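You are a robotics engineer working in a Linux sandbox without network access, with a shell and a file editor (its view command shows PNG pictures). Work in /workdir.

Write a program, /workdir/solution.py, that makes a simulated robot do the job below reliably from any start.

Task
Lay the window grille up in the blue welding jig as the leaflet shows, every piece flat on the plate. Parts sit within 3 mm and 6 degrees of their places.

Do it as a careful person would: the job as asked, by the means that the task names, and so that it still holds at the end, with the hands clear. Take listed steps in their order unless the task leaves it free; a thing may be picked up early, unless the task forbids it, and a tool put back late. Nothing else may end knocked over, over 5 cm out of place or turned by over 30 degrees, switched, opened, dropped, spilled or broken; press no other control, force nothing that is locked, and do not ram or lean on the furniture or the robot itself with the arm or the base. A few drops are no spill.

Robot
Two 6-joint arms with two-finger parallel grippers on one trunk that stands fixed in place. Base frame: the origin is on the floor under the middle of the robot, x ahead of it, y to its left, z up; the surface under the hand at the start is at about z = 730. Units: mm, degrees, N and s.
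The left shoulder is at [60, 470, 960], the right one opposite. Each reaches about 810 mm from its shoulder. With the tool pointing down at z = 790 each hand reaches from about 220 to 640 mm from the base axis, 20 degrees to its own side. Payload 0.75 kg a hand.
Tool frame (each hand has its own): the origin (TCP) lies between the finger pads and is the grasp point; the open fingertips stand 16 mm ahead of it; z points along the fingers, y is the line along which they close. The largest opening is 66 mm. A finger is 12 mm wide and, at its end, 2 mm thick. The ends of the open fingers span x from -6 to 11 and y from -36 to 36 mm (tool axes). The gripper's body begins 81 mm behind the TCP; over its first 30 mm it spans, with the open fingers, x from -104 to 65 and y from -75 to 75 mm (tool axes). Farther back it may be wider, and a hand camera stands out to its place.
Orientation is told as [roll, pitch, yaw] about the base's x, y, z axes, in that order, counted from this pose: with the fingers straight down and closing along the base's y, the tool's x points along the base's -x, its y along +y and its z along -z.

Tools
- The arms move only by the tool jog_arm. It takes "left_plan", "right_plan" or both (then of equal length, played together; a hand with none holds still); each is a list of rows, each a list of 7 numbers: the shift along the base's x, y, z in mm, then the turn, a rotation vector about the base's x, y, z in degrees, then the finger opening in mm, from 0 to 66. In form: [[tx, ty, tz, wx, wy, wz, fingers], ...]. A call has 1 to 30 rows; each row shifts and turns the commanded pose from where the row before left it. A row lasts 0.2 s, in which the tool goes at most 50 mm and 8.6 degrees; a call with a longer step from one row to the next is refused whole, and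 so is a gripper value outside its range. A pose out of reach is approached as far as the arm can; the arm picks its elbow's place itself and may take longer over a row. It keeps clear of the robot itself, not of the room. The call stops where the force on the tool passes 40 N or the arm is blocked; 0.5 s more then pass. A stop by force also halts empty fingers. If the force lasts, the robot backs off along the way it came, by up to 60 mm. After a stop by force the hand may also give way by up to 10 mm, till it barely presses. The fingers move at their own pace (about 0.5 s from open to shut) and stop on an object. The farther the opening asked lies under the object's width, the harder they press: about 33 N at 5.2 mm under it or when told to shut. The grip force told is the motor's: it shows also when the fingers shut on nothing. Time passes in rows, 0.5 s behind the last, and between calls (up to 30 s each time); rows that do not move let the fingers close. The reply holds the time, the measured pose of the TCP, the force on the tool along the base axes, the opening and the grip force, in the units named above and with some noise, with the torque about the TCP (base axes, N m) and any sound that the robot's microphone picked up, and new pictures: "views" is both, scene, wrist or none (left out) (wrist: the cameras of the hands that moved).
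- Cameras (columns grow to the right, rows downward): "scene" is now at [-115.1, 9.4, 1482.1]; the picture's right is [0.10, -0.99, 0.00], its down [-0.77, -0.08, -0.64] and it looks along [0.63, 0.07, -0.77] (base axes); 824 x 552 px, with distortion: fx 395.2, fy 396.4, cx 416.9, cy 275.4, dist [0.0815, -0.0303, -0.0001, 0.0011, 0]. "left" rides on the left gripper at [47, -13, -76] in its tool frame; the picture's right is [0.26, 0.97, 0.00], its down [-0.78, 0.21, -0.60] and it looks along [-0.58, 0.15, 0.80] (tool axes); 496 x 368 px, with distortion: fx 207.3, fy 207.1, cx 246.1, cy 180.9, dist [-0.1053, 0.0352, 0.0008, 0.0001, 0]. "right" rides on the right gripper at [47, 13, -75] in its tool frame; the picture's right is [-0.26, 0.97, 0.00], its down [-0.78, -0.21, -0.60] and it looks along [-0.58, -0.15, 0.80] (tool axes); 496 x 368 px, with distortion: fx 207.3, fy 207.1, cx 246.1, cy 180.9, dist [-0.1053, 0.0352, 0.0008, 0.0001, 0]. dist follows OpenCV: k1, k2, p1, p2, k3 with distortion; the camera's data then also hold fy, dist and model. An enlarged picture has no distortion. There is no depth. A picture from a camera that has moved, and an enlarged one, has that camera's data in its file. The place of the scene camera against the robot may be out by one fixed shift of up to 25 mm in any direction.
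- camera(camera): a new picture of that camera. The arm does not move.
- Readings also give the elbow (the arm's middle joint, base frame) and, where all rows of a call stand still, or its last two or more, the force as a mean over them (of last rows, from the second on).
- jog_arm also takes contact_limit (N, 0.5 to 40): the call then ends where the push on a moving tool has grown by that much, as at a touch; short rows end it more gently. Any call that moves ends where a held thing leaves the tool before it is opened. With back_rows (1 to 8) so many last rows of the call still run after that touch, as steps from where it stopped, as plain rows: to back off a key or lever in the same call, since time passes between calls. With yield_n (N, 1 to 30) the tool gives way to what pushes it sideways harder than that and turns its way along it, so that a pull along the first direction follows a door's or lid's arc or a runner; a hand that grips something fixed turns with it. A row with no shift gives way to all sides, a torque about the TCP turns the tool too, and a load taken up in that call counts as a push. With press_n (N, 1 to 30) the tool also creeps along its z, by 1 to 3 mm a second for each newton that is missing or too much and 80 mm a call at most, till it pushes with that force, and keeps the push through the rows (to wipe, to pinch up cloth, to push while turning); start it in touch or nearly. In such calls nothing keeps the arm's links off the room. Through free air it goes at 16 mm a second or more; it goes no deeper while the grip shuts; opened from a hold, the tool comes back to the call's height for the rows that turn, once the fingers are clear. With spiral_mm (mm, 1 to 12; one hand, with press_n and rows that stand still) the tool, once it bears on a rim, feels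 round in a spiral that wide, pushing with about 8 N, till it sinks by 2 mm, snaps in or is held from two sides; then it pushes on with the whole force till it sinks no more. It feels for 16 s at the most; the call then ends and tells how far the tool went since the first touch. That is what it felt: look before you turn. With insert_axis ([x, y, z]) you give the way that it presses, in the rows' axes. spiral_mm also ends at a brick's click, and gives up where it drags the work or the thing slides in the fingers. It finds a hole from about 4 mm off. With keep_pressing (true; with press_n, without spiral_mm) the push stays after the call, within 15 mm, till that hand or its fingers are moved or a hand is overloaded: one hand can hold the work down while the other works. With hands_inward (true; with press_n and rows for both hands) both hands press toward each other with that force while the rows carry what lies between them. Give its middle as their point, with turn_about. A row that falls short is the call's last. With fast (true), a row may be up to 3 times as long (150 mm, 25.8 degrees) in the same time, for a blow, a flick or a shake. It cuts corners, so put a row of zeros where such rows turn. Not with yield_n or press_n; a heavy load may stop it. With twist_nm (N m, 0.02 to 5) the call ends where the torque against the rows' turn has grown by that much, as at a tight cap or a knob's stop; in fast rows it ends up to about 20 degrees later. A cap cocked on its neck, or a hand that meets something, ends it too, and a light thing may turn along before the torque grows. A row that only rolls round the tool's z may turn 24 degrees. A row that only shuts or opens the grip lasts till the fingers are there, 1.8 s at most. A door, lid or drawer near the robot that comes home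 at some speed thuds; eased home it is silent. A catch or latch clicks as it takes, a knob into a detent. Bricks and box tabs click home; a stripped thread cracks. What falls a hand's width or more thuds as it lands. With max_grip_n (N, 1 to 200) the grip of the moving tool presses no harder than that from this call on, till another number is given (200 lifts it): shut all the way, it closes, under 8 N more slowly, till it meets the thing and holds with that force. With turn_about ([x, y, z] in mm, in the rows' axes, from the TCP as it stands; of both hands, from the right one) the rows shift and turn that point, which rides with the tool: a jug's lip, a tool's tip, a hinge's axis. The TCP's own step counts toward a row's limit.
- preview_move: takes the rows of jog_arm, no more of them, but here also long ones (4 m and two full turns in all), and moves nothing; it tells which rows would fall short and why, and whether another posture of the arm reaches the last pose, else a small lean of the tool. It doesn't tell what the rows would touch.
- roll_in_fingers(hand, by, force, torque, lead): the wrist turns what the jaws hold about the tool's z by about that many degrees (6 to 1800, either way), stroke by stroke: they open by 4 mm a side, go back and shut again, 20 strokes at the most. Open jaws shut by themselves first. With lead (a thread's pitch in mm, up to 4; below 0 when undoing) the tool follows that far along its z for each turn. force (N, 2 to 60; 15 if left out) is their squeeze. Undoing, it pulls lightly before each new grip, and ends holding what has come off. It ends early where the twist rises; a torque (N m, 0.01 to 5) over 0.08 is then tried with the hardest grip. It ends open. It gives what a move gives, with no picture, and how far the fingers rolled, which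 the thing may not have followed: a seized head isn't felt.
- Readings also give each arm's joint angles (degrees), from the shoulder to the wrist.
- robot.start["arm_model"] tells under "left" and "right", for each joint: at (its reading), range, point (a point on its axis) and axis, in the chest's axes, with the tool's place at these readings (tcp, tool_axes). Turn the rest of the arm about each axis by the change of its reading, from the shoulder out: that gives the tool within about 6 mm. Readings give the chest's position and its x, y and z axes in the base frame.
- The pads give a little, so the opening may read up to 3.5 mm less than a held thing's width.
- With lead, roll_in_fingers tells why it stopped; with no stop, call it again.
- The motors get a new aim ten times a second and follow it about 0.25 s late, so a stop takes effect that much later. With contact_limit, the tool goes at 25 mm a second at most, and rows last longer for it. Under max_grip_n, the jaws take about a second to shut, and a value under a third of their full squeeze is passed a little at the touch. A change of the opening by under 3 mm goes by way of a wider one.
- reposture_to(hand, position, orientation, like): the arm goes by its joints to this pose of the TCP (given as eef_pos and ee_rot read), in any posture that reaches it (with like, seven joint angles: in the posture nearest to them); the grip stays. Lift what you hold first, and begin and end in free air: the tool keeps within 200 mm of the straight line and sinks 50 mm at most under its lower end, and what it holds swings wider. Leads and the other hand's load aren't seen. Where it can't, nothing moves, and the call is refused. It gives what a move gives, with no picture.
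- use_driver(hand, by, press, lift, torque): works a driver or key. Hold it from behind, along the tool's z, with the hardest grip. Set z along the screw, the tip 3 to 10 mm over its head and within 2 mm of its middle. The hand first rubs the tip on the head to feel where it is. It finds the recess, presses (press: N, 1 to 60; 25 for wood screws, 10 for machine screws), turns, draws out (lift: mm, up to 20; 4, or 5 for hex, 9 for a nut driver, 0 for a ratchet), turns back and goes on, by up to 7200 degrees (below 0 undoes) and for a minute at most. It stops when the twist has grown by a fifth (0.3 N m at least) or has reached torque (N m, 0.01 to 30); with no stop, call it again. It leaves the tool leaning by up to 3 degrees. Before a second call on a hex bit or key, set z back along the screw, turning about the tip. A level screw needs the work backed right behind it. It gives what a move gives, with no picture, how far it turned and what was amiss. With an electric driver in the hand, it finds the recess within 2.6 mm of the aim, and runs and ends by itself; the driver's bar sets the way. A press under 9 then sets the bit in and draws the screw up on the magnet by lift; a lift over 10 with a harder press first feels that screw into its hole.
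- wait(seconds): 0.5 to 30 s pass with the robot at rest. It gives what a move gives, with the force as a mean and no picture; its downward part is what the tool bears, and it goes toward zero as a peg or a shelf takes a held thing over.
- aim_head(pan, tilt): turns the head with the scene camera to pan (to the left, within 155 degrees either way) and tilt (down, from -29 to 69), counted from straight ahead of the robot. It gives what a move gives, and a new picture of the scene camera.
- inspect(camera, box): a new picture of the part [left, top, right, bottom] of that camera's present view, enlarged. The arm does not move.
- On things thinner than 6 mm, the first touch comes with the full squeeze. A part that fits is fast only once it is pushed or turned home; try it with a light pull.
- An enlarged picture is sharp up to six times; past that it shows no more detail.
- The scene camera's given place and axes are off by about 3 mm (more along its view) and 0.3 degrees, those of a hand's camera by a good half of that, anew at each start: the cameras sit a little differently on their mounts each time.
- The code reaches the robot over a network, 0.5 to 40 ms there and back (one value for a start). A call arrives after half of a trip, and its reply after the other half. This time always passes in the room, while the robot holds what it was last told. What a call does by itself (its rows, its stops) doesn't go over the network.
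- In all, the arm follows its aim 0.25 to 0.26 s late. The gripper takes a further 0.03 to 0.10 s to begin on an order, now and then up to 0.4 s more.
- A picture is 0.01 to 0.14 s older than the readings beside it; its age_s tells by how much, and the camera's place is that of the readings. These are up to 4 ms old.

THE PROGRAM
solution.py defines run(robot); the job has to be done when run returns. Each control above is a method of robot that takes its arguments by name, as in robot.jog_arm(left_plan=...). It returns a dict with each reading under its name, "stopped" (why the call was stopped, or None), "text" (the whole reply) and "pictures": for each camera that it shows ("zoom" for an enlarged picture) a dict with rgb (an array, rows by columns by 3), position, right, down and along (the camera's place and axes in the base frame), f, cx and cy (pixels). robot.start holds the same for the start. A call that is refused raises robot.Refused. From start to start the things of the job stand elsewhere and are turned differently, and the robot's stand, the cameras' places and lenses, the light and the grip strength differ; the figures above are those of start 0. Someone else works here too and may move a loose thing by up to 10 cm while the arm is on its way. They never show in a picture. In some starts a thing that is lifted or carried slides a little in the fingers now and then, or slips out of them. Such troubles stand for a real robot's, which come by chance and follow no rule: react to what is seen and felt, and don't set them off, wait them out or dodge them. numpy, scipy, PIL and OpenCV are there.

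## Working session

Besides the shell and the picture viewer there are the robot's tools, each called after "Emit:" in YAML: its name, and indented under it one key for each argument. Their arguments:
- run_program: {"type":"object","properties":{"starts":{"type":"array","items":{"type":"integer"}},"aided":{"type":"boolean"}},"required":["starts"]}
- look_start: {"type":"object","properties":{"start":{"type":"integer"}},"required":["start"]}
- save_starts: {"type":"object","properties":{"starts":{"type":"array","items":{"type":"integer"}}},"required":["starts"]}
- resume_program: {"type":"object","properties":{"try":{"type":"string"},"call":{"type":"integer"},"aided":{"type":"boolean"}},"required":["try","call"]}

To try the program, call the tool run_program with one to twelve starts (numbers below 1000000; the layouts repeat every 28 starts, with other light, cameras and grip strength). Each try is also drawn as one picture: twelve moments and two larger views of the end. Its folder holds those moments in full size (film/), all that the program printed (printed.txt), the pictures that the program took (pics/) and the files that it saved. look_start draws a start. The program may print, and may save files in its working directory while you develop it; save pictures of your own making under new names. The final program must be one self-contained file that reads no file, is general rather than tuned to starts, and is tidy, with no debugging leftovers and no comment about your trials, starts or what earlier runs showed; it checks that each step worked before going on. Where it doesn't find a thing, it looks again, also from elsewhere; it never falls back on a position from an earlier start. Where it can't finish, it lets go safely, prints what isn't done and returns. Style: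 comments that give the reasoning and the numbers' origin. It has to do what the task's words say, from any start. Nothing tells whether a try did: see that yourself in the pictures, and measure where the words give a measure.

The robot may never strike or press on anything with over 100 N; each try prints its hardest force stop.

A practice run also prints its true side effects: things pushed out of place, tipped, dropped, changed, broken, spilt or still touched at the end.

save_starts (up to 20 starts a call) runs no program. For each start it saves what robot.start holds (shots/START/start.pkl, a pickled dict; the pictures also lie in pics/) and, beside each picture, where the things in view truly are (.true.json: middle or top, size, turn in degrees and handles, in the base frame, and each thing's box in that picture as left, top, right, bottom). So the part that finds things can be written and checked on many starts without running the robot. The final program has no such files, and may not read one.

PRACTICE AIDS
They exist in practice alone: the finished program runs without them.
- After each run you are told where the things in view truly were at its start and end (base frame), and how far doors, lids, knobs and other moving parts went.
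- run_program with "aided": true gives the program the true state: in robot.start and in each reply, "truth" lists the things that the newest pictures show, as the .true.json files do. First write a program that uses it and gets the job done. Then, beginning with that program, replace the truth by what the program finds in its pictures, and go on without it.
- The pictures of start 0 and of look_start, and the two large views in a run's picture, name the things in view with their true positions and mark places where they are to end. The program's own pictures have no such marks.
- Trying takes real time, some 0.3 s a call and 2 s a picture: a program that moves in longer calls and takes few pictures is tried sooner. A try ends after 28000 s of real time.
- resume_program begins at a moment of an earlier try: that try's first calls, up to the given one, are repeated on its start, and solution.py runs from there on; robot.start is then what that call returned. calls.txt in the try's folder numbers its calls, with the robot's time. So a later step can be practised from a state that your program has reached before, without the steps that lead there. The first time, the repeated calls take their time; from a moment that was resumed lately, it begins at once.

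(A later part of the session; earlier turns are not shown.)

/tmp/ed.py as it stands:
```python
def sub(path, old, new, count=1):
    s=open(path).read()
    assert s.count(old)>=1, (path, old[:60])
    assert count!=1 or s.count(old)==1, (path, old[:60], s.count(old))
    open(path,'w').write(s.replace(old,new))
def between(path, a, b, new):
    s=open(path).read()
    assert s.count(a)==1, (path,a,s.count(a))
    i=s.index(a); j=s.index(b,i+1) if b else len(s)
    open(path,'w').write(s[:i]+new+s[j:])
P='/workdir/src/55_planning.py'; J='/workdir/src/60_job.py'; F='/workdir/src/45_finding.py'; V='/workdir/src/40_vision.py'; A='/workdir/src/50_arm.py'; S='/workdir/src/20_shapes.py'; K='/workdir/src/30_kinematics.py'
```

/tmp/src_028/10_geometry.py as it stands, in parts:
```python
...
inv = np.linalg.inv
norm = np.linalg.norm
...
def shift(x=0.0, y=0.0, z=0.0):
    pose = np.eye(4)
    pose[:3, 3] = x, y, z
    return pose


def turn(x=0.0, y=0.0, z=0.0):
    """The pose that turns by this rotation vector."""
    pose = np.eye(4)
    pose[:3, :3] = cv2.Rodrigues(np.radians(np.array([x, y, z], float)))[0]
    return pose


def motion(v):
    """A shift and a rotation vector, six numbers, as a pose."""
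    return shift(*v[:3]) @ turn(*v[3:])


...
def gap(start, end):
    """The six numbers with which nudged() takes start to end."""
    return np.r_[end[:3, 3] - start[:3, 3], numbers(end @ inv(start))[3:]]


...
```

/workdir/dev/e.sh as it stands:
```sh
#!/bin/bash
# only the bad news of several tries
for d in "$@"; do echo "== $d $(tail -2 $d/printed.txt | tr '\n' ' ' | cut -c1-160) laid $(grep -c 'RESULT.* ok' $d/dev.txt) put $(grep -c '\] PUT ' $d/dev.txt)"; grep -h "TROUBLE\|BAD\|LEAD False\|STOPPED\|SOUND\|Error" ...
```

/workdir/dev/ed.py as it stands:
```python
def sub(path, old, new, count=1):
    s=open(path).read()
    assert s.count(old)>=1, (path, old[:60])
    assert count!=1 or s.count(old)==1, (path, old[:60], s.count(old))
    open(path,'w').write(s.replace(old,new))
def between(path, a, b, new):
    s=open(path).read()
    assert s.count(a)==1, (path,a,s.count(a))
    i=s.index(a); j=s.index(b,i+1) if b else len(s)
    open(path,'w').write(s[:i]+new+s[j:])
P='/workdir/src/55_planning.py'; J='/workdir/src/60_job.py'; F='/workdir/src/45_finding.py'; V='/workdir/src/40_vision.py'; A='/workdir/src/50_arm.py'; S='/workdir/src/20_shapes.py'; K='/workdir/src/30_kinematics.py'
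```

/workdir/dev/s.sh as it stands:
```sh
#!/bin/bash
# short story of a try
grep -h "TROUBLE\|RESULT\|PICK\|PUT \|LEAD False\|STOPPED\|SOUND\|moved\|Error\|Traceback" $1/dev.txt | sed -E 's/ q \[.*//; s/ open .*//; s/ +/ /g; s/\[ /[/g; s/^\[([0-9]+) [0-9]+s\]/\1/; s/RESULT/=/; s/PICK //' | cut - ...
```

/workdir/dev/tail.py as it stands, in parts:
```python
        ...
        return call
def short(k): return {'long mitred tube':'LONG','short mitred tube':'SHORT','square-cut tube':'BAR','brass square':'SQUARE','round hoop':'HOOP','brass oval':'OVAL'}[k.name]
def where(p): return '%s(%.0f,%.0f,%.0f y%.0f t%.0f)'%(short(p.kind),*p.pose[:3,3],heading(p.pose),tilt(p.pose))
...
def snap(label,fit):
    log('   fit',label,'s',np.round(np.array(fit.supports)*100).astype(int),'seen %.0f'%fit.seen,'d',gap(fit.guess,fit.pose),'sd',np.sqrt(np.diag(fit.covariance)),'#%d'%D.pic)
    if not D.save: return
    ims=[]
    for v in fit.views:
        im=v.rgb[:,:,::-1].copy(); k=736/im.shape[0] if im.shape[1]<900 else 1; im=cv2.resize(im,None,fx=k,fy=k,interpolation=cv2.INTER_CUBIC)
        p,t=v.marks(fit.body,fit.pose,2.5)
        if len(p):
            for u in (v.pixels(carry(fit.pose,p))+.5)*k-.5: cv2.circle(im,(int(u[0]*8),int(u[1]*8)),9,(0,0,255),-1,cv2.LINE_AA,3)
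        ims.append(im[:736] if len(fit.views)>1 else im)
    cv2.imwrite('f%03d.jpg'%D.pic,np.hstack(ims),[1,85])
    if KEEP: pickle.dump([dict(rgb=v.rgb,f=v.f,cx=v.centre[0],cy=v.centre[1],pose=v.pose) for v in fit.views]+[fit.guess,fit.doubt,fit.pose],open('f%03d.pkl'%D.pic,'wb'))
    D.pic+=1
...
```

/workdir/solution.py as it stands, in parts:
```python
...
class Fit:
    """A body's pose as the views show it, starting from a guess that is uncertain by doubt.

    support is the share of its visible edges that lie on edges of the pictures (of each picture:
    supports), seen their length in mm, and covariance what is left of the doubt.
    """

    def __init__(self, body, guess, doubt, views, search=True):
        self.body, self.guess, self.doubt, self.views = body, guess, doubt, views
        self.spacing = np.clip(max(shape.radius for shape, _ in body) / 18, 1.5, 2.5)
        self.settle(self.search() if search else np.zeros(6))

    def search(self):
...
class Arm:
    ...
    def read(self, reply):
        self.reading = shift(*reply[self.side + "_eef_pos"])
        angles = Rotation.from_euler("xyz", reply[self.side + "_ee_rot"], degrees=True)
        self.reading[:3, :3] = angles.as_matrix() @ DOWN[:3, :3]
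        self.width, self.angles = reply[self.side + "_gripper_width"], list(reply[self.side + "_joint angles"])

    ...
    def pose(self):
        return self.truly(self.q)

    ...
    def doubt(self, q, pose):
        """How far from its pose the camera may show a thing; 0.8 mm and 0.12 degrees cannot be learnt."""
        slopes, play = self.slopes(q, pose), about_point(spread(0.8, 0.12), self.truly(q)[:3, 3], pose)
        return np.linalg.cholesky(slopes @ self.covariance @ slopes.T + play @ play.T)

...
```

Emit:
run_program:
  starts: [121,125,127,128,129]

```text
start 121: the program ran to its end; ended at 1228 s after 786 calls; force stops 0; side effects: none; picture: runs/033_start121/film.png
truly, at the start (base frame, mm): welding jig middle [578.0, 60.0, 754.0], turned -90.0 degrees; long mitred tube middle [659.0, 376.0, 752.0], turned 89.0 degrees; long mitred tube middle [304.0, 334.0, 740.0], turned -108.0 degrees; short mitred tube middle [568.0, 357.0, 752.0], turned -90.0 degrees; short mitred tube middle [413.0, 357.0, 752.0], turned -90.0 degrees; square-cut tube middle [459.0, 424.0, 752.0], turned -97.0 degrees; square-cut tube middle [515.0, 357.0, 752.0], turned -90.0 degrees; round hoop middle [381.0, 86.0, 752.0], turned -12.0 degrees; round hoop middle [454.0, -365.0, 752.0], turned -171.0 degrees; round hoop middle [384.0, -118.0, 752.0], turned -133.0 degrees; round hoop middle [675.0, -128.0, 752.0], turned 101.0 degrees; brass square middle [450.0, -230.0, 752.0], turned 17.0 degrees; brass square middle [384.0, -308.0, 752.0], turned -60.0 degrees; brass oval middle [327.0, -23.0, 740.0], turned -123.0 degrees; brass oval middle [592.0, -337.0, 752.0], turned 34.0 degrees; white job board middle [563.0, 60.0, 736.0], turned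 -90.0 degrees
truly, at the end (base frame, mm): welding jig middle [575.0, 61.0, 754.0], turned -90.0 degrees; long mitred tube middle [486.0, 60.0, 764.0], turned 90.0 degrees; long mitred tube middle [664.0, 61.0, 764.0], turned -90.0 degrees; short mitred tube middle [574.0, 170.0, 764.0], turned 0.0 degrees; short mitred tube middle [575.0, -49.0, 764.0], turned -180.0 degrees; square-cut tube middle [575.0, 97.0, 764.0], turned 180.0 degrees; square-cut tube middle [575.0, 24.0, 764.0], turned 0.0 degrees; round hoop middle [522.0, 134.0, 764.0], turned 42.0 degrees; round hoop middle [523.0, -12.0, 764.0], turned -173.0 degrees; round hoop middle [628.0, -12.0, 764.0], turned 158.0 degrees; round hoop middle [628.0, 134.0, 764.0], turned 126.0 degrees; brass square middle [576.0, -12.0, 764.0], turned 45.0 degrees; brass square middle [573.0, 134.0, 764.0], turned 136.0 degrees; brass oval middle [535.0, 61.0, 764.0], turned -90.0 degrees; brass oval middle [614.0, 61.0, 764.0], turned 90.0 degrees; cloth middle [402.0, -511.0, 741.0], its own corners [[429.0, -551.0, 731.0], [463.0, -452.0, 731.0], [326.0, -430.0, 731.0], [337.0, -571.0, 733.0]], 54% lying open
Trouble: the long mitred tube is not where it was
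The grille is laid up.
calls 786 time 1226 real 1185

start 125: the program ran to its end; ended at 1189 s after 751 calls; force stops 0; side effects: none; picture: runs/033_start125/film.png
truly, at the start (base frame, mm): welding jig middle [607.0, -56.0, 754.0], turned -175.0 degrees; long mitred tube middle [673.0, 257.0, 752.0], turned -90.0 degrees; long mitred tube middle [463.0, 257.0, 752.0], turned -90.0 degrees; short mitred tube middle [568.0, 257.0, 752.0], turned -90.0 degrees; short mitred tube middle [352.0, 321.0, 750.0], turned 71.0 degrees; square-cut tube middle [620.0, 257.0, 752.0], turned -90.0 degrees; square-cut tube middle [515.0, 257.0, 752.0], turned -90.0 degrees; round hoop middle [371.0, 44.0, 752.0], turned -126.0 degrees; round hoop middle [377.0, -221.0, 752.0], turned 42.0 degrees; round hoop middle [507.0, -420.0, 752.0], turned -71.0 degrees; round hoop middle [638.0, -478.0, 749.0], turned 49.0 degrees; brass square middle [501.0, -247.0, 752.0], turned -176.0 degrees; brass square middle [356.0, -346.0, 750.0], turned -117.0 degrees; brass oval middle [372.0, -67.0, 752.0], turned -72.0 degrees; brass oval middle [701.0, -284.0, 752.0], turned 6.0 degrees
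truly, at the end (base frame, mm): welding jig middle [603.0, -56.0, 754.0], turned -175.0 degrees; long mitred tube middle [609.0, -145.0, 764.0], turned -175.0 degrees; long mitred tube middle [595.0, 33.0, 764.0], turned 5.0 degrees; short mitred tube middle [494.0, -65.0, 764.0], turned 95.0 degrees; short mitred tube middle [712.0, -46.0, 764.0], turned -85.0 degrees; square-cut tube middle [640.0, -53.0, 764.0], turned -85.0 degrees; square-cut tube middle [567.0, -60.0, 764.0], turned -85.0 degrees; round hoop middle [526.0, -10.0, 764.0], turned -96.0 degrees; round hoop middle [535.0, -115.0, 764.0], turned 57.0 degrees; round hoop middle [680.0, -102.0, 764.0], turned -63.0 degrees; round hoop middle [672.0, 3.0, 764.0], turned 164.0 degrees; brass square middle [531.0, -64.0, 764.0], turned -127.0 degrees; brass square middle [676.0, -49.0, 764.0], turned 140.0 degrees; brass oval middle [607.0, -95.0, 764.0], turned 4.0 degrees; brass oval middle [601.0, -16.0, 764.0], turned 5.0 degrees; cloth middle [402.0, -611.0, 741.0], its own corners [[429.0, -651.0, 731.0], [463.0, -552.0, 731.0], [326.0, -530.0, 731.0], [337.0, -671.0, 733.0]], 54% lying open
The grille is laid up.
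calls 751 time 1187 real 1123

start 127: the program ran to its end; ended at 1192 s after 757 calls; force stops 0; side effects: none; picture: runs/033_start127/film.png
truly, at the start (base frame, mm): welding jig middle [531.0, -7.0, 754.0], turned -8.0 degrees; long mitred tube middle [673.0, 307.0, 752.0], turned -90.0 degrees; long mitred tube middle [463.0, 307.0, 752.0], turned -90.0 degrees; short mitred tube middle [568.0, 307.0, 752.0], turned -90.0 degrees; short mitred tube middle [413.0, 307.0, 752.0], turned -90.0 degrees; square-cut tube middle [759.0, 321.0, 752.0], turned 102.0 degrees; square-cut tube middle [343.0, 267.0, 740.0], turned 97.0 degrees; round hoop middle [315.0, -147.0, 740.0], turned -121.0 degrees; round hoop middle [542.0, -379.0, 752.0], turned -13.0 degrees; round hoop middle [750.0, -287.0, 752.0], turned 106.0 degrees; round hoop middle [612.0, -459.0, 740.0], turned -97.0 degrees; brass square middle [451.0, -355.0, 752.0], turned 77.0 degrees; brass square middle [353.0, -311.0, 749.0], turned 53.0 degrees; brass oval middle [513.0, -200.0, 752.0], turned -90.0 degrees; brass oval middle [585.0, -287.0, 752.0], turned 83.0 degrees; white job board middle [563.0, 10.0, 736.0], turned -90.0 degrees
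truly, at the end (base frame, mm): welding jig middle [528.0, -6.0, 754.0], turned -8.0 degrees; long mitred tube middle [515.0, -94.0, 764.0], turned 172.0 degrees; long mitred tube middle [541.0, 81.0, 764.0], turned -7.0 degrees; short mitred tube middle [636.0, -22.0, 764.0], turned -98.0 degrees; short mitred tube middle [419.0, 8.0, 764.0], turned 82.0 degrees; square-cut tube middle [565.0, -11.0, 764.0], turned 82.0 degrees; square-cut tube middle [492.0, -1.0, 764.0], turned 82.0 degrees; round hoop middle [449.0, -49.0, 764.0], turned -125.0 degrees; round hoop middle [594.0, -69.0, 764.0], turned -13.0 degrees; round hoop middle [608.0, 36.0, 764.0], turned 163.0 degrees; round hoop middle [462.0, 55.0, 764.0], turned -46.0 degrees; brass square middle [456.0, 4.0, 764.0], turned 126.0 degrees; brass square middle [601.0, -16.0, 764.0], turned -52.0 degrees; brass oval middle [524.0, -44.0, 764.0], turned 171.0 degrees; brass oval middle [533.0, 33.0, 764.0], turned 172.0 degrees; cloth middle [402.0, -561.0, 741.0], its own corners [[429.0, -601.0, 731.0], [463.0, -502.0, 731.0], [326.0, -480.0, 731.0], [337.0, -621.0, 733.0]], 54% lying open
Trouble: the arm was stopped: stopped in row 7 (left hand): the held thing left the tool; the commanded pose is now the measured one
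Trouble: the long mitred tube does not show in the hand
The grille is laid up.
calls 757 time 1190 real 1168

start 128: the program ran to its end; ended at 1102 s after 698 calls; force stops 0; side effects: none; picture: runs/033_start128/film.png
truly, at the start (base frame, mm): welding jig middle [578.0, 10.0, 754.0], turned -90.0 degrees; long mitred tube middle [637.0, 340.0, 752.0], turned 88.0 degrees; long mitred tube middle [333.0, 316.0, 740.0], turned -100.0 degrees; short mitred tube middle [590.0, 395.0, 752.0], turned 89.0 degrees; short mitred tube middle [392.0, 262.0, 752.0], turned -93.0 degrees; square-cut tube middle [735.0, 248.0, 752.0], turned -77.0 degrees; square-cut tube middle [472.0, 298.0, 752.0], turned 100.0 degrees; round hoop middle [403.0, -19.0, 752.0], turned -35.0 degrees; round hoop middle [385.0, -255.0, 752.0], turned 15.0 degrees; round hoop middle [682.0, -398.0, 752.0], turned -18.0 degrees; round hoop middle [493.0, -266.0, 752.0], turned -59.0 degrees; brass square middle [474.0, -398.0, 752.0], turned -2.0 degrees; brass square middle [402.0, -330.0, 752.0], turned -109.0 degrees; brass oval middle [385.0, -142.0, 752.0], turned -12.0 degrees; brass oval middle [567.0, -390.0, 752.0], turned 13.0 degrees; white job board middle [563.0, 10.0, 736.0], turned -90.0 degrees
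truly, at the end (base frame, mm): welding jig middle [573.0, 12.0, 754.0], turned -90.0 degrees; long mitred tube middle [662.0, 12.0, 764.0], turned -90.0 degrees; long mitred tube middle [483.0, 10.0, 764.0], turned 90.0 degrees; short mitred tube middle [573.0, -98.0, 764.0], turned -180.0 degrees; short mitred tube middle [570.0, 121.0, 764.0], turned 0.0 degrees; square-cut tube middle [573.0, -25.0, 764.0], turned 0.0 degrees; square-cut tube middle [572.0, 48.0, 764.0], turned 0.0 degrees; round hoop middle [519.0, 84.0, 764.0], turned -17.0 degrees; round hoop middle [521.0, -62.0, 764.0], turned 17.0 degrees; round hoop middle [625.0, 85.0, 764.0], turned 30.0 degrees; round hoop middle [625.0, -62.0, 764.0], turned -38.0 degrees; brass square middle [573.0, -62.0, 764.0], turned 45.0 degrees; brass square middle [572.0, 84.0, 764.0], turned 46.0 degrees; brass oval middle [612.0, 12.0, 764.0], turned 91.0 degrees; brass oval middle [533.0, 11.0, 764.0], turned 91.0 degrees; cloth middle [402.0, -561.0, 741.0], its own corners [[429.0, -601.0, 731.0], [463.0, -502.0, 731.0], [326.0, -480.0, 731.0], [337.0, -621.0, 733.0]], 54% lying open
Trouble: the arm was stopped: stopped in row 7 (left hand): the held thing left the tool; the commanded pose is now the measured one
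The grille is laid up.
calls 698 time 1100 real 1082

start 129: the program ran to its end; ended at 1121 s after 692 calls; force stops 0; side effects: none; picture: runs/033_start129/film.png
truly, at the start (base frame, mm): welding jig middle [578.0, 10.0, 754.0], turned -90.0 degrees; long mitred tube middle [673.0, 307.0, 752.0], turned -90.0 degrees; long mitred tube middle [353.0, 382.0, 750.0], turned -125.0 degrees; short mitred tube middle [568.0, 307.0, 752.0], turned -90.0 degrees; short mitred tube middle [611.0, 333.0, 752.0], turned 88.0 degrees; square-cut tube middle [730.0, 294.0, 752.0], turned 84.0 degrees; square-cut tube middle [356.0, 116.0, 751.0], turned 149.0 degrees; round hoop middle [333.0, -328.0, 740.0], turned -76.0 degrees; round hoop middle [543.0, -334.0, 752.0], turned -5.0 degrees; round hoop middle [714.0, -236.0, 752.0], turned 90.0 degrees; round hoop middle [649.0, -376.0, 752.0], turned 13.0 degrees; brass square middle [609.0, -311.0, 752.0], turned -3.0 degrees; brass square middle [452.0, -392.0, 752.0], turned 111.0 degrees; brass oval middle [612.0, -228.0, 752.0], turned -149.0 degrees; brass oval middle [369.0, -58.0, 752.0], turned 164.0 degrees; white job board middle [563.0, 10.0, 736.0], turned -90.0 degrees
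truly, at the end (base frame, mm): welding jig middle [574.0, 10.0, 754.0], turned -90.0 degrees; long mitred tube middle [663.0, 11.0, 764.0], turned -90.0 degrees; long mitred tube middle [485.0, 9.0, 764.0], turned 90.0 degrees; short mitred tube middle [573.0, 119.0, 764.0], turned 0.0 degrees; short mitred tube middle [575.0, -100.0, 764.0], turned -180.0 degrees; square-cut tube middle [574.0, -27.0, 764.0], turned -180.0 degrees; square-cut tube middle [573.0, 46.0, 764.0], turned 180.0 degrees; round hoop middle [627.0, -63.0, 764.0], turned -177.0 degrees; round hoop middle [521.0, -63.0, 764.0], turned 41.0 degrees; round hoop middle [627.0, 83.0, 764.0], turned 130.0 degrees; round hoop middle [521.0, 83.0, 764.0], turned 74.0 degrees; brass square middle [573.0, 82.0, 764.0], turned 46.0 degrees; brass square middle [574.0, -63.0, 764.0], turned 45.0 degrees; brass oval middle [614.0, 10.0, 764.0], turned -91.0 degrees; brass oval middle [535.0, 10.0, 764.0], turned 89.0 degrees; cloth middle [402.0, -561.0, 741.0], its own corners [[429.0, -601.0, 731.0], [463.0, -502.0, 731.0], [326.0, -480.0, 731.0], [337.0, -621.0, 733.0]], 54% lying open
Trouble: the arm was stopped: stopped in row 8 (left hand): the held thing left the tool; the commanded pose is now the measured one
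The grille is laid up.
calls 692 time 1119 real 1095
```

```bash
cd /workdir && python3 dev/chk.py <<'EOF'
121 575 61 -90 486 60 664 61 574 170 575 -49 575 97 575 24 522 134 523 -12 628 -12 628 134 576 -12 573 134 535 61 614 61
125 603 -56 -175 609 -145 595 33 494 -65 712 -46 640 -53 567 -60 526 -10 535 -115 680 -102 672 3 531 -64 676 -49 607 -95 601 -16
127 528 -6 -8 515 -94 541 81 636 -22 419 8 565 -11 492 -1 449 -49 594 -69 608 36 462 55 456 4 601 -16 524 -44 533 33
128 573 12 -90 662 12 483 10 573 -98 570 121 573 -25 572 48 519 84 521 -62 625 85 625 -62 573 -62 572 84 612 12 533 11
129 574 10 -90 663 11 485 9 573 119 575 -100 574 -27 573 46 627 -63 521 -63 627 83 521 83 573 82 574 -63 614 10 535 10
EOF
dev/e.sh runs/033_start*; for r in runs/033_start12[789]; do echo $r; dev/s.sh $r | grep -B2 -A6 STOPPED; done
```

```text
121 jig [575.   60.8 -90. ] long 1.0 long 0.5 short 1.2 short 0.0 bar 0.4 bar 0.3 hoop 0.0 hoop 1.0 hoop 0.3 hoop 0.0 sq 1.0 sq 2.0 oval 0.3 oval 0.7 | max 2.0
125 jig [ 603.4  -56.  -175.3] long 1.7 long 1.1 short 0.1 short 1.3 bar 0.2 bar 1.0 hoop 0.9 hoop 0.3 hoop 1.0 hoop 0.2 sq 2.1 sq 1.1 oval 0.7 oval 1.0 | max 2.1
127 jig [528.3  -6.3  -7.6] long 1.8 long 1.7 short 1.7 short 0.5 bar 0.5 bar 0.5 hoop 0.3 hoop 0.6 hoop 0.7 hoop 1.2 sq 0.7 sq 0.3 oval 1.9 oval 0.5 | max 1.9
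128 jig [572.7  11.5 -89.7] long 0.2 long 1.1 short 0.4 short 2.1 bar 0.1 bar 0.5 hoop 0.5 hoop 0.9 hoop 0.3 hoop 1.3 sq 0.4 sq 0.7 oval 0.5 oval 0.3 | max 2.1
129 jig [573.9   9.8 -90. ] long 1.3 long 0.9 short 1.0 short 1.0 bar 0.2 bar 1.0 hoop 0.4 hoop 0.4 hoop 0.1 hoop 0.2 sq 1.3 sq 0.4 oval 0.4 oval 0.8 | max 1.3
== runs/033_start121 The grille is laid up. calls 786 time 1226 real 1185  laid 15 put 6
238 TROUBLE the long mitred tube is not where it was;519 RESULT SQUARE BAD [2.2 1.6 4.7] [0.1 -2.2 1.4];
== runs/033_start125 The grille is laid up. calls 751 time 1187 real 1123  laid 16 put 5
555 LEAD False;
== runs/033_start127 The grille is laid up. calls 757 time 1190 real 1168  laid 17 put 3
107 STOPPED jog_arm stopped in row 7 (left hand): the held thing left the tool; the commanded pose is now the measured o;107 TROUBLE the arm was stopped: stopped in row 7 (left hand): the held thing left the tool; the commanded pose is now t;111 TROUBLE the long mitred tube does not show in the hand;113 TROUBLE the long mitred tube does not show in the hand;
== runs/033_start128 The grille is laid up. calls 698 time 1100 real 1082  laid 15 put 4
315 STOPPED jog_arm stopped in row 7 (left hand): the held thing left the tool; the commanded pose is now the measured o;315 TROUBLE the arm was stopped: stopped in row 7 (left hand): the held thing left the tool; the commanded pose is now t;317 TROUBLE the square-cut tube does not show in the hand;
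== runs/033_start129 The grille is laid up. calls 692 time 1119 real 1095  laid 16 put 3
132 STOPPED jog_arm stopped in row 8 (left hand): the held thing left the tool; the commanded pose is now the measured o;132 TROUBLE the arm was stopped: stopped in row 8 (left hand): the held thing left the tool; the commanded pose is now t;135 TROUBLE the long mitred tube does not show in the hand;
runs/033_start127
85 moved [410.3 -7.9 772.6 0.1 0.0 179.7]
96 left LONG(453,306,771 y-90 t0) roll 0 lean 5 w20
107 STOPPED jog_arm stopped in row 7 (left hand): the held thing left the tool; the commanded pose is now the 
107 TROUBLE the arm was stopped: stopped in row 7 (left hand): the held thing left the tool; the commanded pos
111 TROUBLE the long mitred tube does not show in the hand
113 TROUBLE the long mitred tube does not show in the hand
122 left LONG(442,306,771 y-90 t0) roll 0 lean 5 w20
160 = LONG ok [3.1 0.1 -0.2] [3.0 0.8 -0.3]
160 NUDGE LONG [0.0 -89.5] [-3.0 0.0 0.0]
runs/033_start128
304 = SHORT ok [0.4 0.2 0.0] [0.3 -0.2 -0.0]
304 left BAR(475,311,767 y-80 t0) roll 0 lean -0 w20
315 STOPPED jog_arm stopped in row 7 (left hand): the held thing left the tool; the commanded pose is now the 
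315 TROUBLE the arm was stopped: stopped in row 7 (left hand): the held thing left the tool; the commanded pos
317 TROUBLE the square-cut tube does not show in the hand
326 left BAR(479,311,766 y99 t0) roll 0 lean -5 w20
363 = BAR ok [0.4 0.1 0.3] [0.3 0.3 0.1]
363 RAKE left BAR(738,261,767 y103 t1) slant 48 pull [-143.3 0.0] tip [40.8 -41.0 -0.5]
382 left BAR(650,261,766 y-35 t0) roll 0 lean -25 w20
runs/033_start129
110 moved [427.4 9.2 767.6 0.1 0.1 90.0]
121 left LONG(341,381,765 y-125 t10) roll 0 lean 5 w20
132 STOPPED jog_arm stopped in row 8 (left hand): the held thing left the tool; the commanded pose is now the 
132 TROUBLE the arm was stopped: stopped in row 8 (left hand): the held thing left the tool; the commanded pos
135 TROUBLE the long mitred tube does not show in the hand
143 left LONG(329,387,762 y-122 t10) roll 0 lean 5 w20
172 = LONG ok [1.2 0.1 -0.2] [-1.1 -0.5 -0.4]
172 RAKE left LONG(662,306,766 y-90 t0) slant 24 pull [-28.6 0.0] tip [-70.1 27.0 -1.0]
190 left LONG(647,306,766 y-82 t0) roll 0 lean -35 w20
```

```bash
cd /workdir && cp solution.py dev/sol_033.py && ./build.sh && cat src/10_geometry.py src/30_kinematics.py && grep -n -i "open(\|pickle\|debug\|trial\|start [0-9]\|earlier run\|truth\|print(" solution.py; python3 -m pyflakes solution.py 2>&1 | head; awk 'length>125' solution.py | wc -l; python3 - <<'EOF'
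import ast,re,collections
src=open('/workdir/solution.py').read(); t=ast.parse(src)
names=collections.Counter(re.findall(r'[A-Za-z_]\w*',src))
for n in ast.walk(t):
    if isinstance(n,(ast.FunctionDef,ast.ClassDef)) and names[n.name]<2: print('unused def',n.name)
    if isinstance(n,ast.Name) and isinstance(n.ctx,ast.Store) and names[n.id]<2: print('unused name',n.id,n.lineno)
    if isinstance(n,ast.Attribute) and isinstance(n.ctx,ast.Store) and names[n.attr]<2: print('unused attr',n.attr,n.lineno)
    if isinstance(n,ast.alias) and names[(n.asname or n.name)]<2: print('unused import',n.name)
EOF
```

```text
2214 solution.py
import itertools
from functools import partial

import cv2
import numpy as np
from scipy import ndimage
from scipy.spatial import ConvexHull
from scipy.spatial.transform import Rotation

inv = np.linalg.inv
norm = np.linalg.norm


# ----------------------------------------------------------------------------------------------
# Poses: 4 x 4 matrices in mm; angles in degrees.
# ----------------------------------------------------------------------------------------------

def shift(x=0.0, y=0.0, z=0.0):
    pose = np.eye(4)
    pose[:3, 3] = x, y, z
    return pose


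def turn(x=0.0, y=0.0, z=0.0):
    """The pose that turns by this rotation vector."""
    pose = np.eye(4)
    pose[:3, :3] = cv2.Rodrigues(np.radians(np.array([x, y, z], float)))[0]
    return pose


def motion(v):
    """A shift and a rotation vector, six numbers, as a pose."""
    return shift(*v[:3]) @ turn(*v[3:])


def numbers(pose):
    """The reverse of motion()."""
    return np.r_[pose[:3, 3], Rotation.from_matrix(pose[:3, :3]).as_rotvec(degrees=True)]


def nudged(pose, v):
    """The pose shifted along, and turned in its place about, the outer frame's axes."""
    return shift(*(pose[:3, 3] + v[:3])) @ turn(*v[3:]) @ shift(*-pose[:3, 3]) @ pose


def gap(start, end):
    """The six numbers with which nudged() takes start to end."""
    return np.r_[end[:3, 3] - start[:3, 3], numbers(end @ inv(start))[3:]]


def carry(pose, points):
    """Points taken through a pose, or through a stack of poses."""
    points = np.asarray(points, float)
    if pose.ndim == 2:
        return points @ pose[:3, :3].T + pose[:3, 3]
    return points @ pose[..., :3, :3].swapaxes(-1, -2) + pose[..., None, :3, 3]


def heading(pose):
    return np.degrees(np.arctan2(pose[1, 0], pose[0, 0]))


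def swing(was, now):
    """The angle, seen from above, from one direction to another."""
    return np.angle(complex(*now[:2]) / complex(*was[:2]), deg=True)


def tilt(pose):
    return np.degrees(np.arccos(np.clip(abs(pose[2, 2]), 0, 1)))


def unit(v):
    return v / np.maximum(norm(v, axis=-1, keepdims=True), 1e-9)


def corners(x, y, z):
    return np.array(list(itertools.product(x, y, z)), float)


# ----------------------------------------------------------------------------------------------
# Kinematics. The arm is a waist, a shoulder, an elbow and a roll-pitch-roll wrist whose axes meet
# in one point, so it can be solved in closed form. The lengths follow from robot.start["arm_model"]
# and the angles are counted my own way: all zero has the upper arm upright, the forearm in line
# with it and the hand in line with the forearm.
# ----------------------------------------------------------------------------------------------

SHOULDERS = {"left": np.array([60.0, 470.0, 960.0]), "right": np.array([60.0, -470.0, 960.0])}
UPPER_ARM, FOREARM, HAND = 305.9, 300.0, 199.8
DOWN = turn(y=180)                       # the tool's axes when its orientation reads [0, 0, 0]
FLANGE = turn(y=90)[:3, :3]              # the tool's axes in those of the last joint
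# Some degrees inside the joints' stops; an elbow bent by under 16 degrees has no say in the reach.
JOINT_LOW = np.array([-150, -60, 16, -100, 12, -168])
JOINT_HIGH = np.array([150, 80.5, 135, 100, 120, 168])


def about(axis, degrees):
    """Rotation matrices about a coordinate axis, for any array of angles."""
    c, s = np.cos(np.radians(degrees)), np.sin(np.radians(degrees))
    i, j = (axis + 1) % 3, (axis + 2) % 3
    m = np.zeros(np.shape(degrees) + (3, 3))
    m[..., axis, axis] = 1
    m[..., i, i], m[..., i, j], m[..., j, i], m[..., j, j] = c, -s, s, c
    return m


def forward(side, q):
    """The tool's pose at joint angles q (six numbers, or rows of six)."""
    q = np.asarray(q, float)
    upper = about(2, q[..., 0]) @ about(1, q[..., 1])
    fore = upper @ about(1, q[..., 2] - 90)
    hand = fore @ about(0, q[..., 3]) @ about(1, q[..., 4]) @ about(0, q[..., 5])
    pose = np.zeros(q.shape[:-1] + (4, 4))
    pose[..., :3, :3] = hand @ FLANGE
    pose[..., :3, 3] = (SHOULDERS[side] + upper[..., 2] * UPPER_ARM + fore[..., 0] * FOREARM
                        + hand[..., 0] * HAND)
    pose[..., 3, 3] = 1
    return pose


def joints(side, pose):
    """The joint angles, elbow up, for a pose or a stack of poses; beyond reach the elbow is 0."""
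    w = pose[..., :3, 3] - pose[..., :3, 2] * HAND - SHOULDERS[side]
    cosine = ((w * w).sum(-1) - UPPER_ARM ** 2 - FOREARM ** 2) / (2 * UPPER_ARM * FOREARM)
    elbow = np.arccos(np.clip(cosine, -1, 1))
    waist = np.degrees(np.arctan2(w[..., 1], w[..., 0]))
    shoulder = np.degrees(np.arctan2(np.hypot(w[..., 0], w[..., 1]), w[..., 2])
                          - np.arctan2(FOREARM * np.sin(elbow), UPPER_ARM + FOREARM * np.cos(elbow)))
    elbow = np.degrees(elbow)
    fore = about(2, waist) @ about(1, shoulder + elbow - 90)
    m = fore.swapaxes(-1, -2) @ pose[..., :3, :3] @ FLANGE.T
    wrist = [np.arctan2(m[..., 1, 0], -m[..., 2, 0]), np.arccos(np.clip(m[..., 0, 0], -1, 1)),
             np.arctan2(m[..., 0, 1], m[..., 0, 2])]
    return np.stack([waist, shoulder, elbow, *np.degrees(wrist)], -1)


def leeway(q):
    """How many degrees the nearest limit is away; below 0 the pose is out of reach.

    The robot also keeps the hand off its own platform: by preview_move, beyond x = 180 up to z = 860.
    """
    x, _, z = np.moveaxis(carry(forward("left", q), PALM.points), -1, 0)
    platform = (x - 180 + np.maximum(z - 860, 0)).min(-1) / 4
    return np.minimum(np.minimum(q - JOINT_LOW, JOINT_HIGH - q).min(-1), platform)
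1462:def footprint(points, margin):
1468:    return cv2.intersectConvexConvex(outline, footprint(carry(pose, kind.shape.points), 0.1))[0] > 0
2028:        outlines = [footprint(carry(part.pose, kind.shape.points), margin) for margin in (5, 20, 50, 90)]
2033:        self.advance(near[:1], jig, [*keep_free, outlines[-1], footprint(carry(self.jig, PLATE.points), 20)], False)
2046:        outlines = [footprint(swept, 3), footprint(there, 16)]
2049:        return parts, [footprint(swept, 12), footprint(there, 26)]
2150:                         [footprint(carry(self.jig, PLATE.points), 20)])
2170:            self.put_down(arm, [], self.jig, [footprint(carry(self.jig, PLATE.points), 20)])
2190:                print("Trouble:", trouble)
2195:            return print("Not done: nothing is laid, as the jig was not found.")
2200:                print("Trouble:", trouble)
2210:        print("Not done: " + "; ".join(left) if left else "The grille is laid up.")
python3.13: No module named pyflakes
0
unused attr surprise 538
```

```bash
cd /workdir && python3 - <<'EOF'
import ast,collections
src=open('/workdir/solution.py').read(); t=ast.parse(src)
loads=collections.Counter()
for n in ast.walk(t):
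    if isinstance(n,ast.Name) and isinstance(n.ctx,ast.Load): loads[n.id]+=1
    if isinstance(n,ast.Attribute) and isinstance(n.ctx,ast.Load): loads[n.attr]+=1
for n in ast.walk(t):
    if isinstance(n,(ast.FunctionDef,ast.ClassDef)) and not loads[n.name] and not n.name.startswith('__'): print('unused def',n.name)
    if isinstance(n,ast.Name) and isinstance(n.ctx,ast.Store) and not loads[n.id] and n.id!='_': print('unused name',n.id,n.lineno)
    if isinstance(n,ast.Attribute) and isinstance(n.ctx,ast.Store) and not loads[n.attr]: print('unused attr',n.attr,n.lineno)
for f in ast.walk(t):
    if isinstance(f,ast.FunctionDef):
        used={n.id for n in ast.walk(f) if isinstance(n,ast.Name) and isinstance(n.ctx,ast.Load)}
        st={n.id for n in ast.walk(f) if isinstance(n,ast.Name) and isinstance(n.ctx,ast.Store)}|{a.arg for a in f.args.args}
        u=st-used-{'_','self'}
        if u: print(f.name,u)
EOF
grep -n "numbers(\|motion(\|supports\|\.error(" solution.py; cat build.sh
```

```text
unused def motion
unused attr surprise 538
31:def motion(v):
36:def numbers(pose):
37:    """The reverse of motion()."""
48:    return np.r_[end[:3, 3] - start[:3, 3], numbers(end @ inv(start))[3:]]
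483:    supports), seen their length in mm, and covariance what is left of the doubt.
535:        self.supports = [hit @ shares(tangents) if len(hit) else 0 for hit, (_, tangents) in zip(hits, marks)]
537:        self.seen, self.support = counts.sum() * self.spacing, counts @ self.supports / max(counts.sum(), 1)
#!/bin/bash
# build.sh            -> final solution.py
# build.sh dev [python lines] [checkpoint file] -> with logging tail
cd /workdir
cat src/[0-9]*.py > solution.py
if [ "$1" = dev ]; then
  cat dev/tail.py >> solution.py
  if [ -n "$3" ]; then echo "STATE='$(base64 -w0 $3)'; FROM=$(basename $3 .pkl | tr -d ck); ENTRY=lambda job: job.work()" >> solution.py; fi
  echo -e "$2" >> solution.py
fi
python3 -c "import solution" && wc -l solution.py
```

```bash
cd /workdir && PYTHONPATH=dev python3 - <<'EOF'
from ed import *
G='/workdir/src/10_geometry.py'
sub(G,'''def motion(v):
    """A shift and a rotation vector, six numbers, as a pose."""
    return shift(*v[:3]) @ turn(*v[3:])


def numbers(pose):
    """The reverse of motion()."""
    return np.r_[pose[:3, 3], Rotation.from_matrix(pose[:3, :3]).as_rotvec(degrees=True)]


def nudged(pose, v):
    """The pose shifted along, and turned in its place about, the outer frame's axes."""''','''def nudged(pose, v):
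    """The pose moved by six numbers in the outer frame's axes: a shift, and a rotation vector about its own place."""''')
sub(G,'''    return np.r_[end[:3, 3] - start[:3, 3], numbers(end @ inv(start))[3:]]''','''    return np.r_[end[:3, 3] - start[:3, 3], Rotation.from_matrix((end @ inv(start))[:3, :3]).as_rotvec(degrees=True)]''')
sub(G,'''import itertools
from functools''','''"""Lays the window grille up in the blue welding jig.

The scene camera finds the jig and the fourteen parts by their edges, and each arm learns its own
errors by looking at the jig. The arms cannot reach the jig's far side where it stands, so both hands
slide it nearer, once the parts in its way have been put aside. The parts then go in, in the leaflet's
order: long and short mitred tubes, cross bars, squares, hoops, ovals. Each is measured in the hand,
led into its place, measured there and set right if need be. At the end the jig is slid back.

Every step starts from what is known of the bench, so after a slip, or when someone has moved a part,
the program looks again and goes on from what it sees.
"""

import itertools
from functools''')
sub(V,'''    support is the share of its visible edges that lie on edges of the pictures (of each picture:
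    supports), seen their length in mm, and covariance what is left of the doubt.''','''    support is the share of its visible edges that lie on edges of the pictures, seen their length
    in mm, and covariance what is left of the doubt.''')
sub(V,'''        self.supports = [hit''','''        supports = [hit''')
sub(V,'''counts @ self.supports / max(counts.sum(), 1)
        self.surprise = norm(state)

    def error(self, direction):
        """The standard deviation of the position along a direction."""
        return np.sqrt(direction @ self.covariance[:3, :3] @ direction)
''','''counts @ supports / max(counts.sum(), 1)
''')
T='/workdir/dev/tail.py'
sub(T,"np.array(fit.supports)","np.array([fit.support])")
sub(T,"def short(k):","def numbers(p): return gap(np.eye(4),p)\ndef short(k):")
EOF
./build.sh && python3 - <<'EOF'
import ast,collections
src=open('/workdir/solution.py').read(); t=ast.parse(src)
attrs=collections.Counter(n.attr for n in ast.walk(t) if isinstance(n,ast.Attribute) and isinstance(n.ctx,ast.Load))
names=collections.Counter(n.id for n in ast.walk(t) if isinstance(n,ast.Name) and isinstance(n.ctx,ast.Load))
for c in t.body:
    if isinstance(c,ast.ClassDef):
        for f in c.body:
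            if isinstance(f,ast.FunctionDef) and not attrs[f.name] and not f.name.startswith('__'): print('unused method',c.name,f.name)
    if isinstance(c,ast.FunctionDef) and not names[c.name]: print('unused',c.name)
for n in ast.walk(t):
    if isinstance(n,ast.Attribute) and isinstance(n.ctx,ast.Store) and not attrs[n.attr]: print('unused attr',n.attr,n.lineno)
import builtins,solution
defined={n.id for n in ast.walk(t) if isinstance(n,ast.Name) and isinstance(n.ctx,ast.Store)}|{a.arg for a in ast.walk(t) if isinstance(a,ast.arg)}|set(dir(solution))|set(dir(builtins))|{n.name for n in ast.walk(t) if isinstance(n,(ast.FunctionDef,ast.ExceptHandler))}
print('undefined',set(names)-defined)
EOF
grep -n "#" solution.py | grep -v "# ---" | cut -c1-170 | sed -n 1,200p | grep -i "was \|were \|often\|showed\|run\b\|tried\|try"
```

```text
2211 solution.py
undefined set()
83:# Shapes. The sizes were measured in enlarged pictures of the parts, the jig and the gripper.
107:        # How surely an edge shows where it is no outline: a chamfer's often does not, a facet's never.
768:        # Its long edges may match while its ends do not, so it is also tried all along its length.
829:# A joint comes to rest SAG + BAND short of its command when it was rising, and SAG - BAND when it
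830:# was falling. Both were measured by moving each joint to and fro; the shoulder's grow with the
1121:        self.sure = True                     # whether it has lain untouched since it was last found
1397:            # As it comes nearer the hand rights itself, or the wrist would run out of bend.
1474:        self.checked = False                 # whether the whole bench was looked at since the last move
1475:        self.nudges = dict.fromkeys(SLOTS, 0)                      # how often the part in each slot was set right
1745:            arm.slide(tool, pace=3)                                # far out, the shoulder often sticks
```

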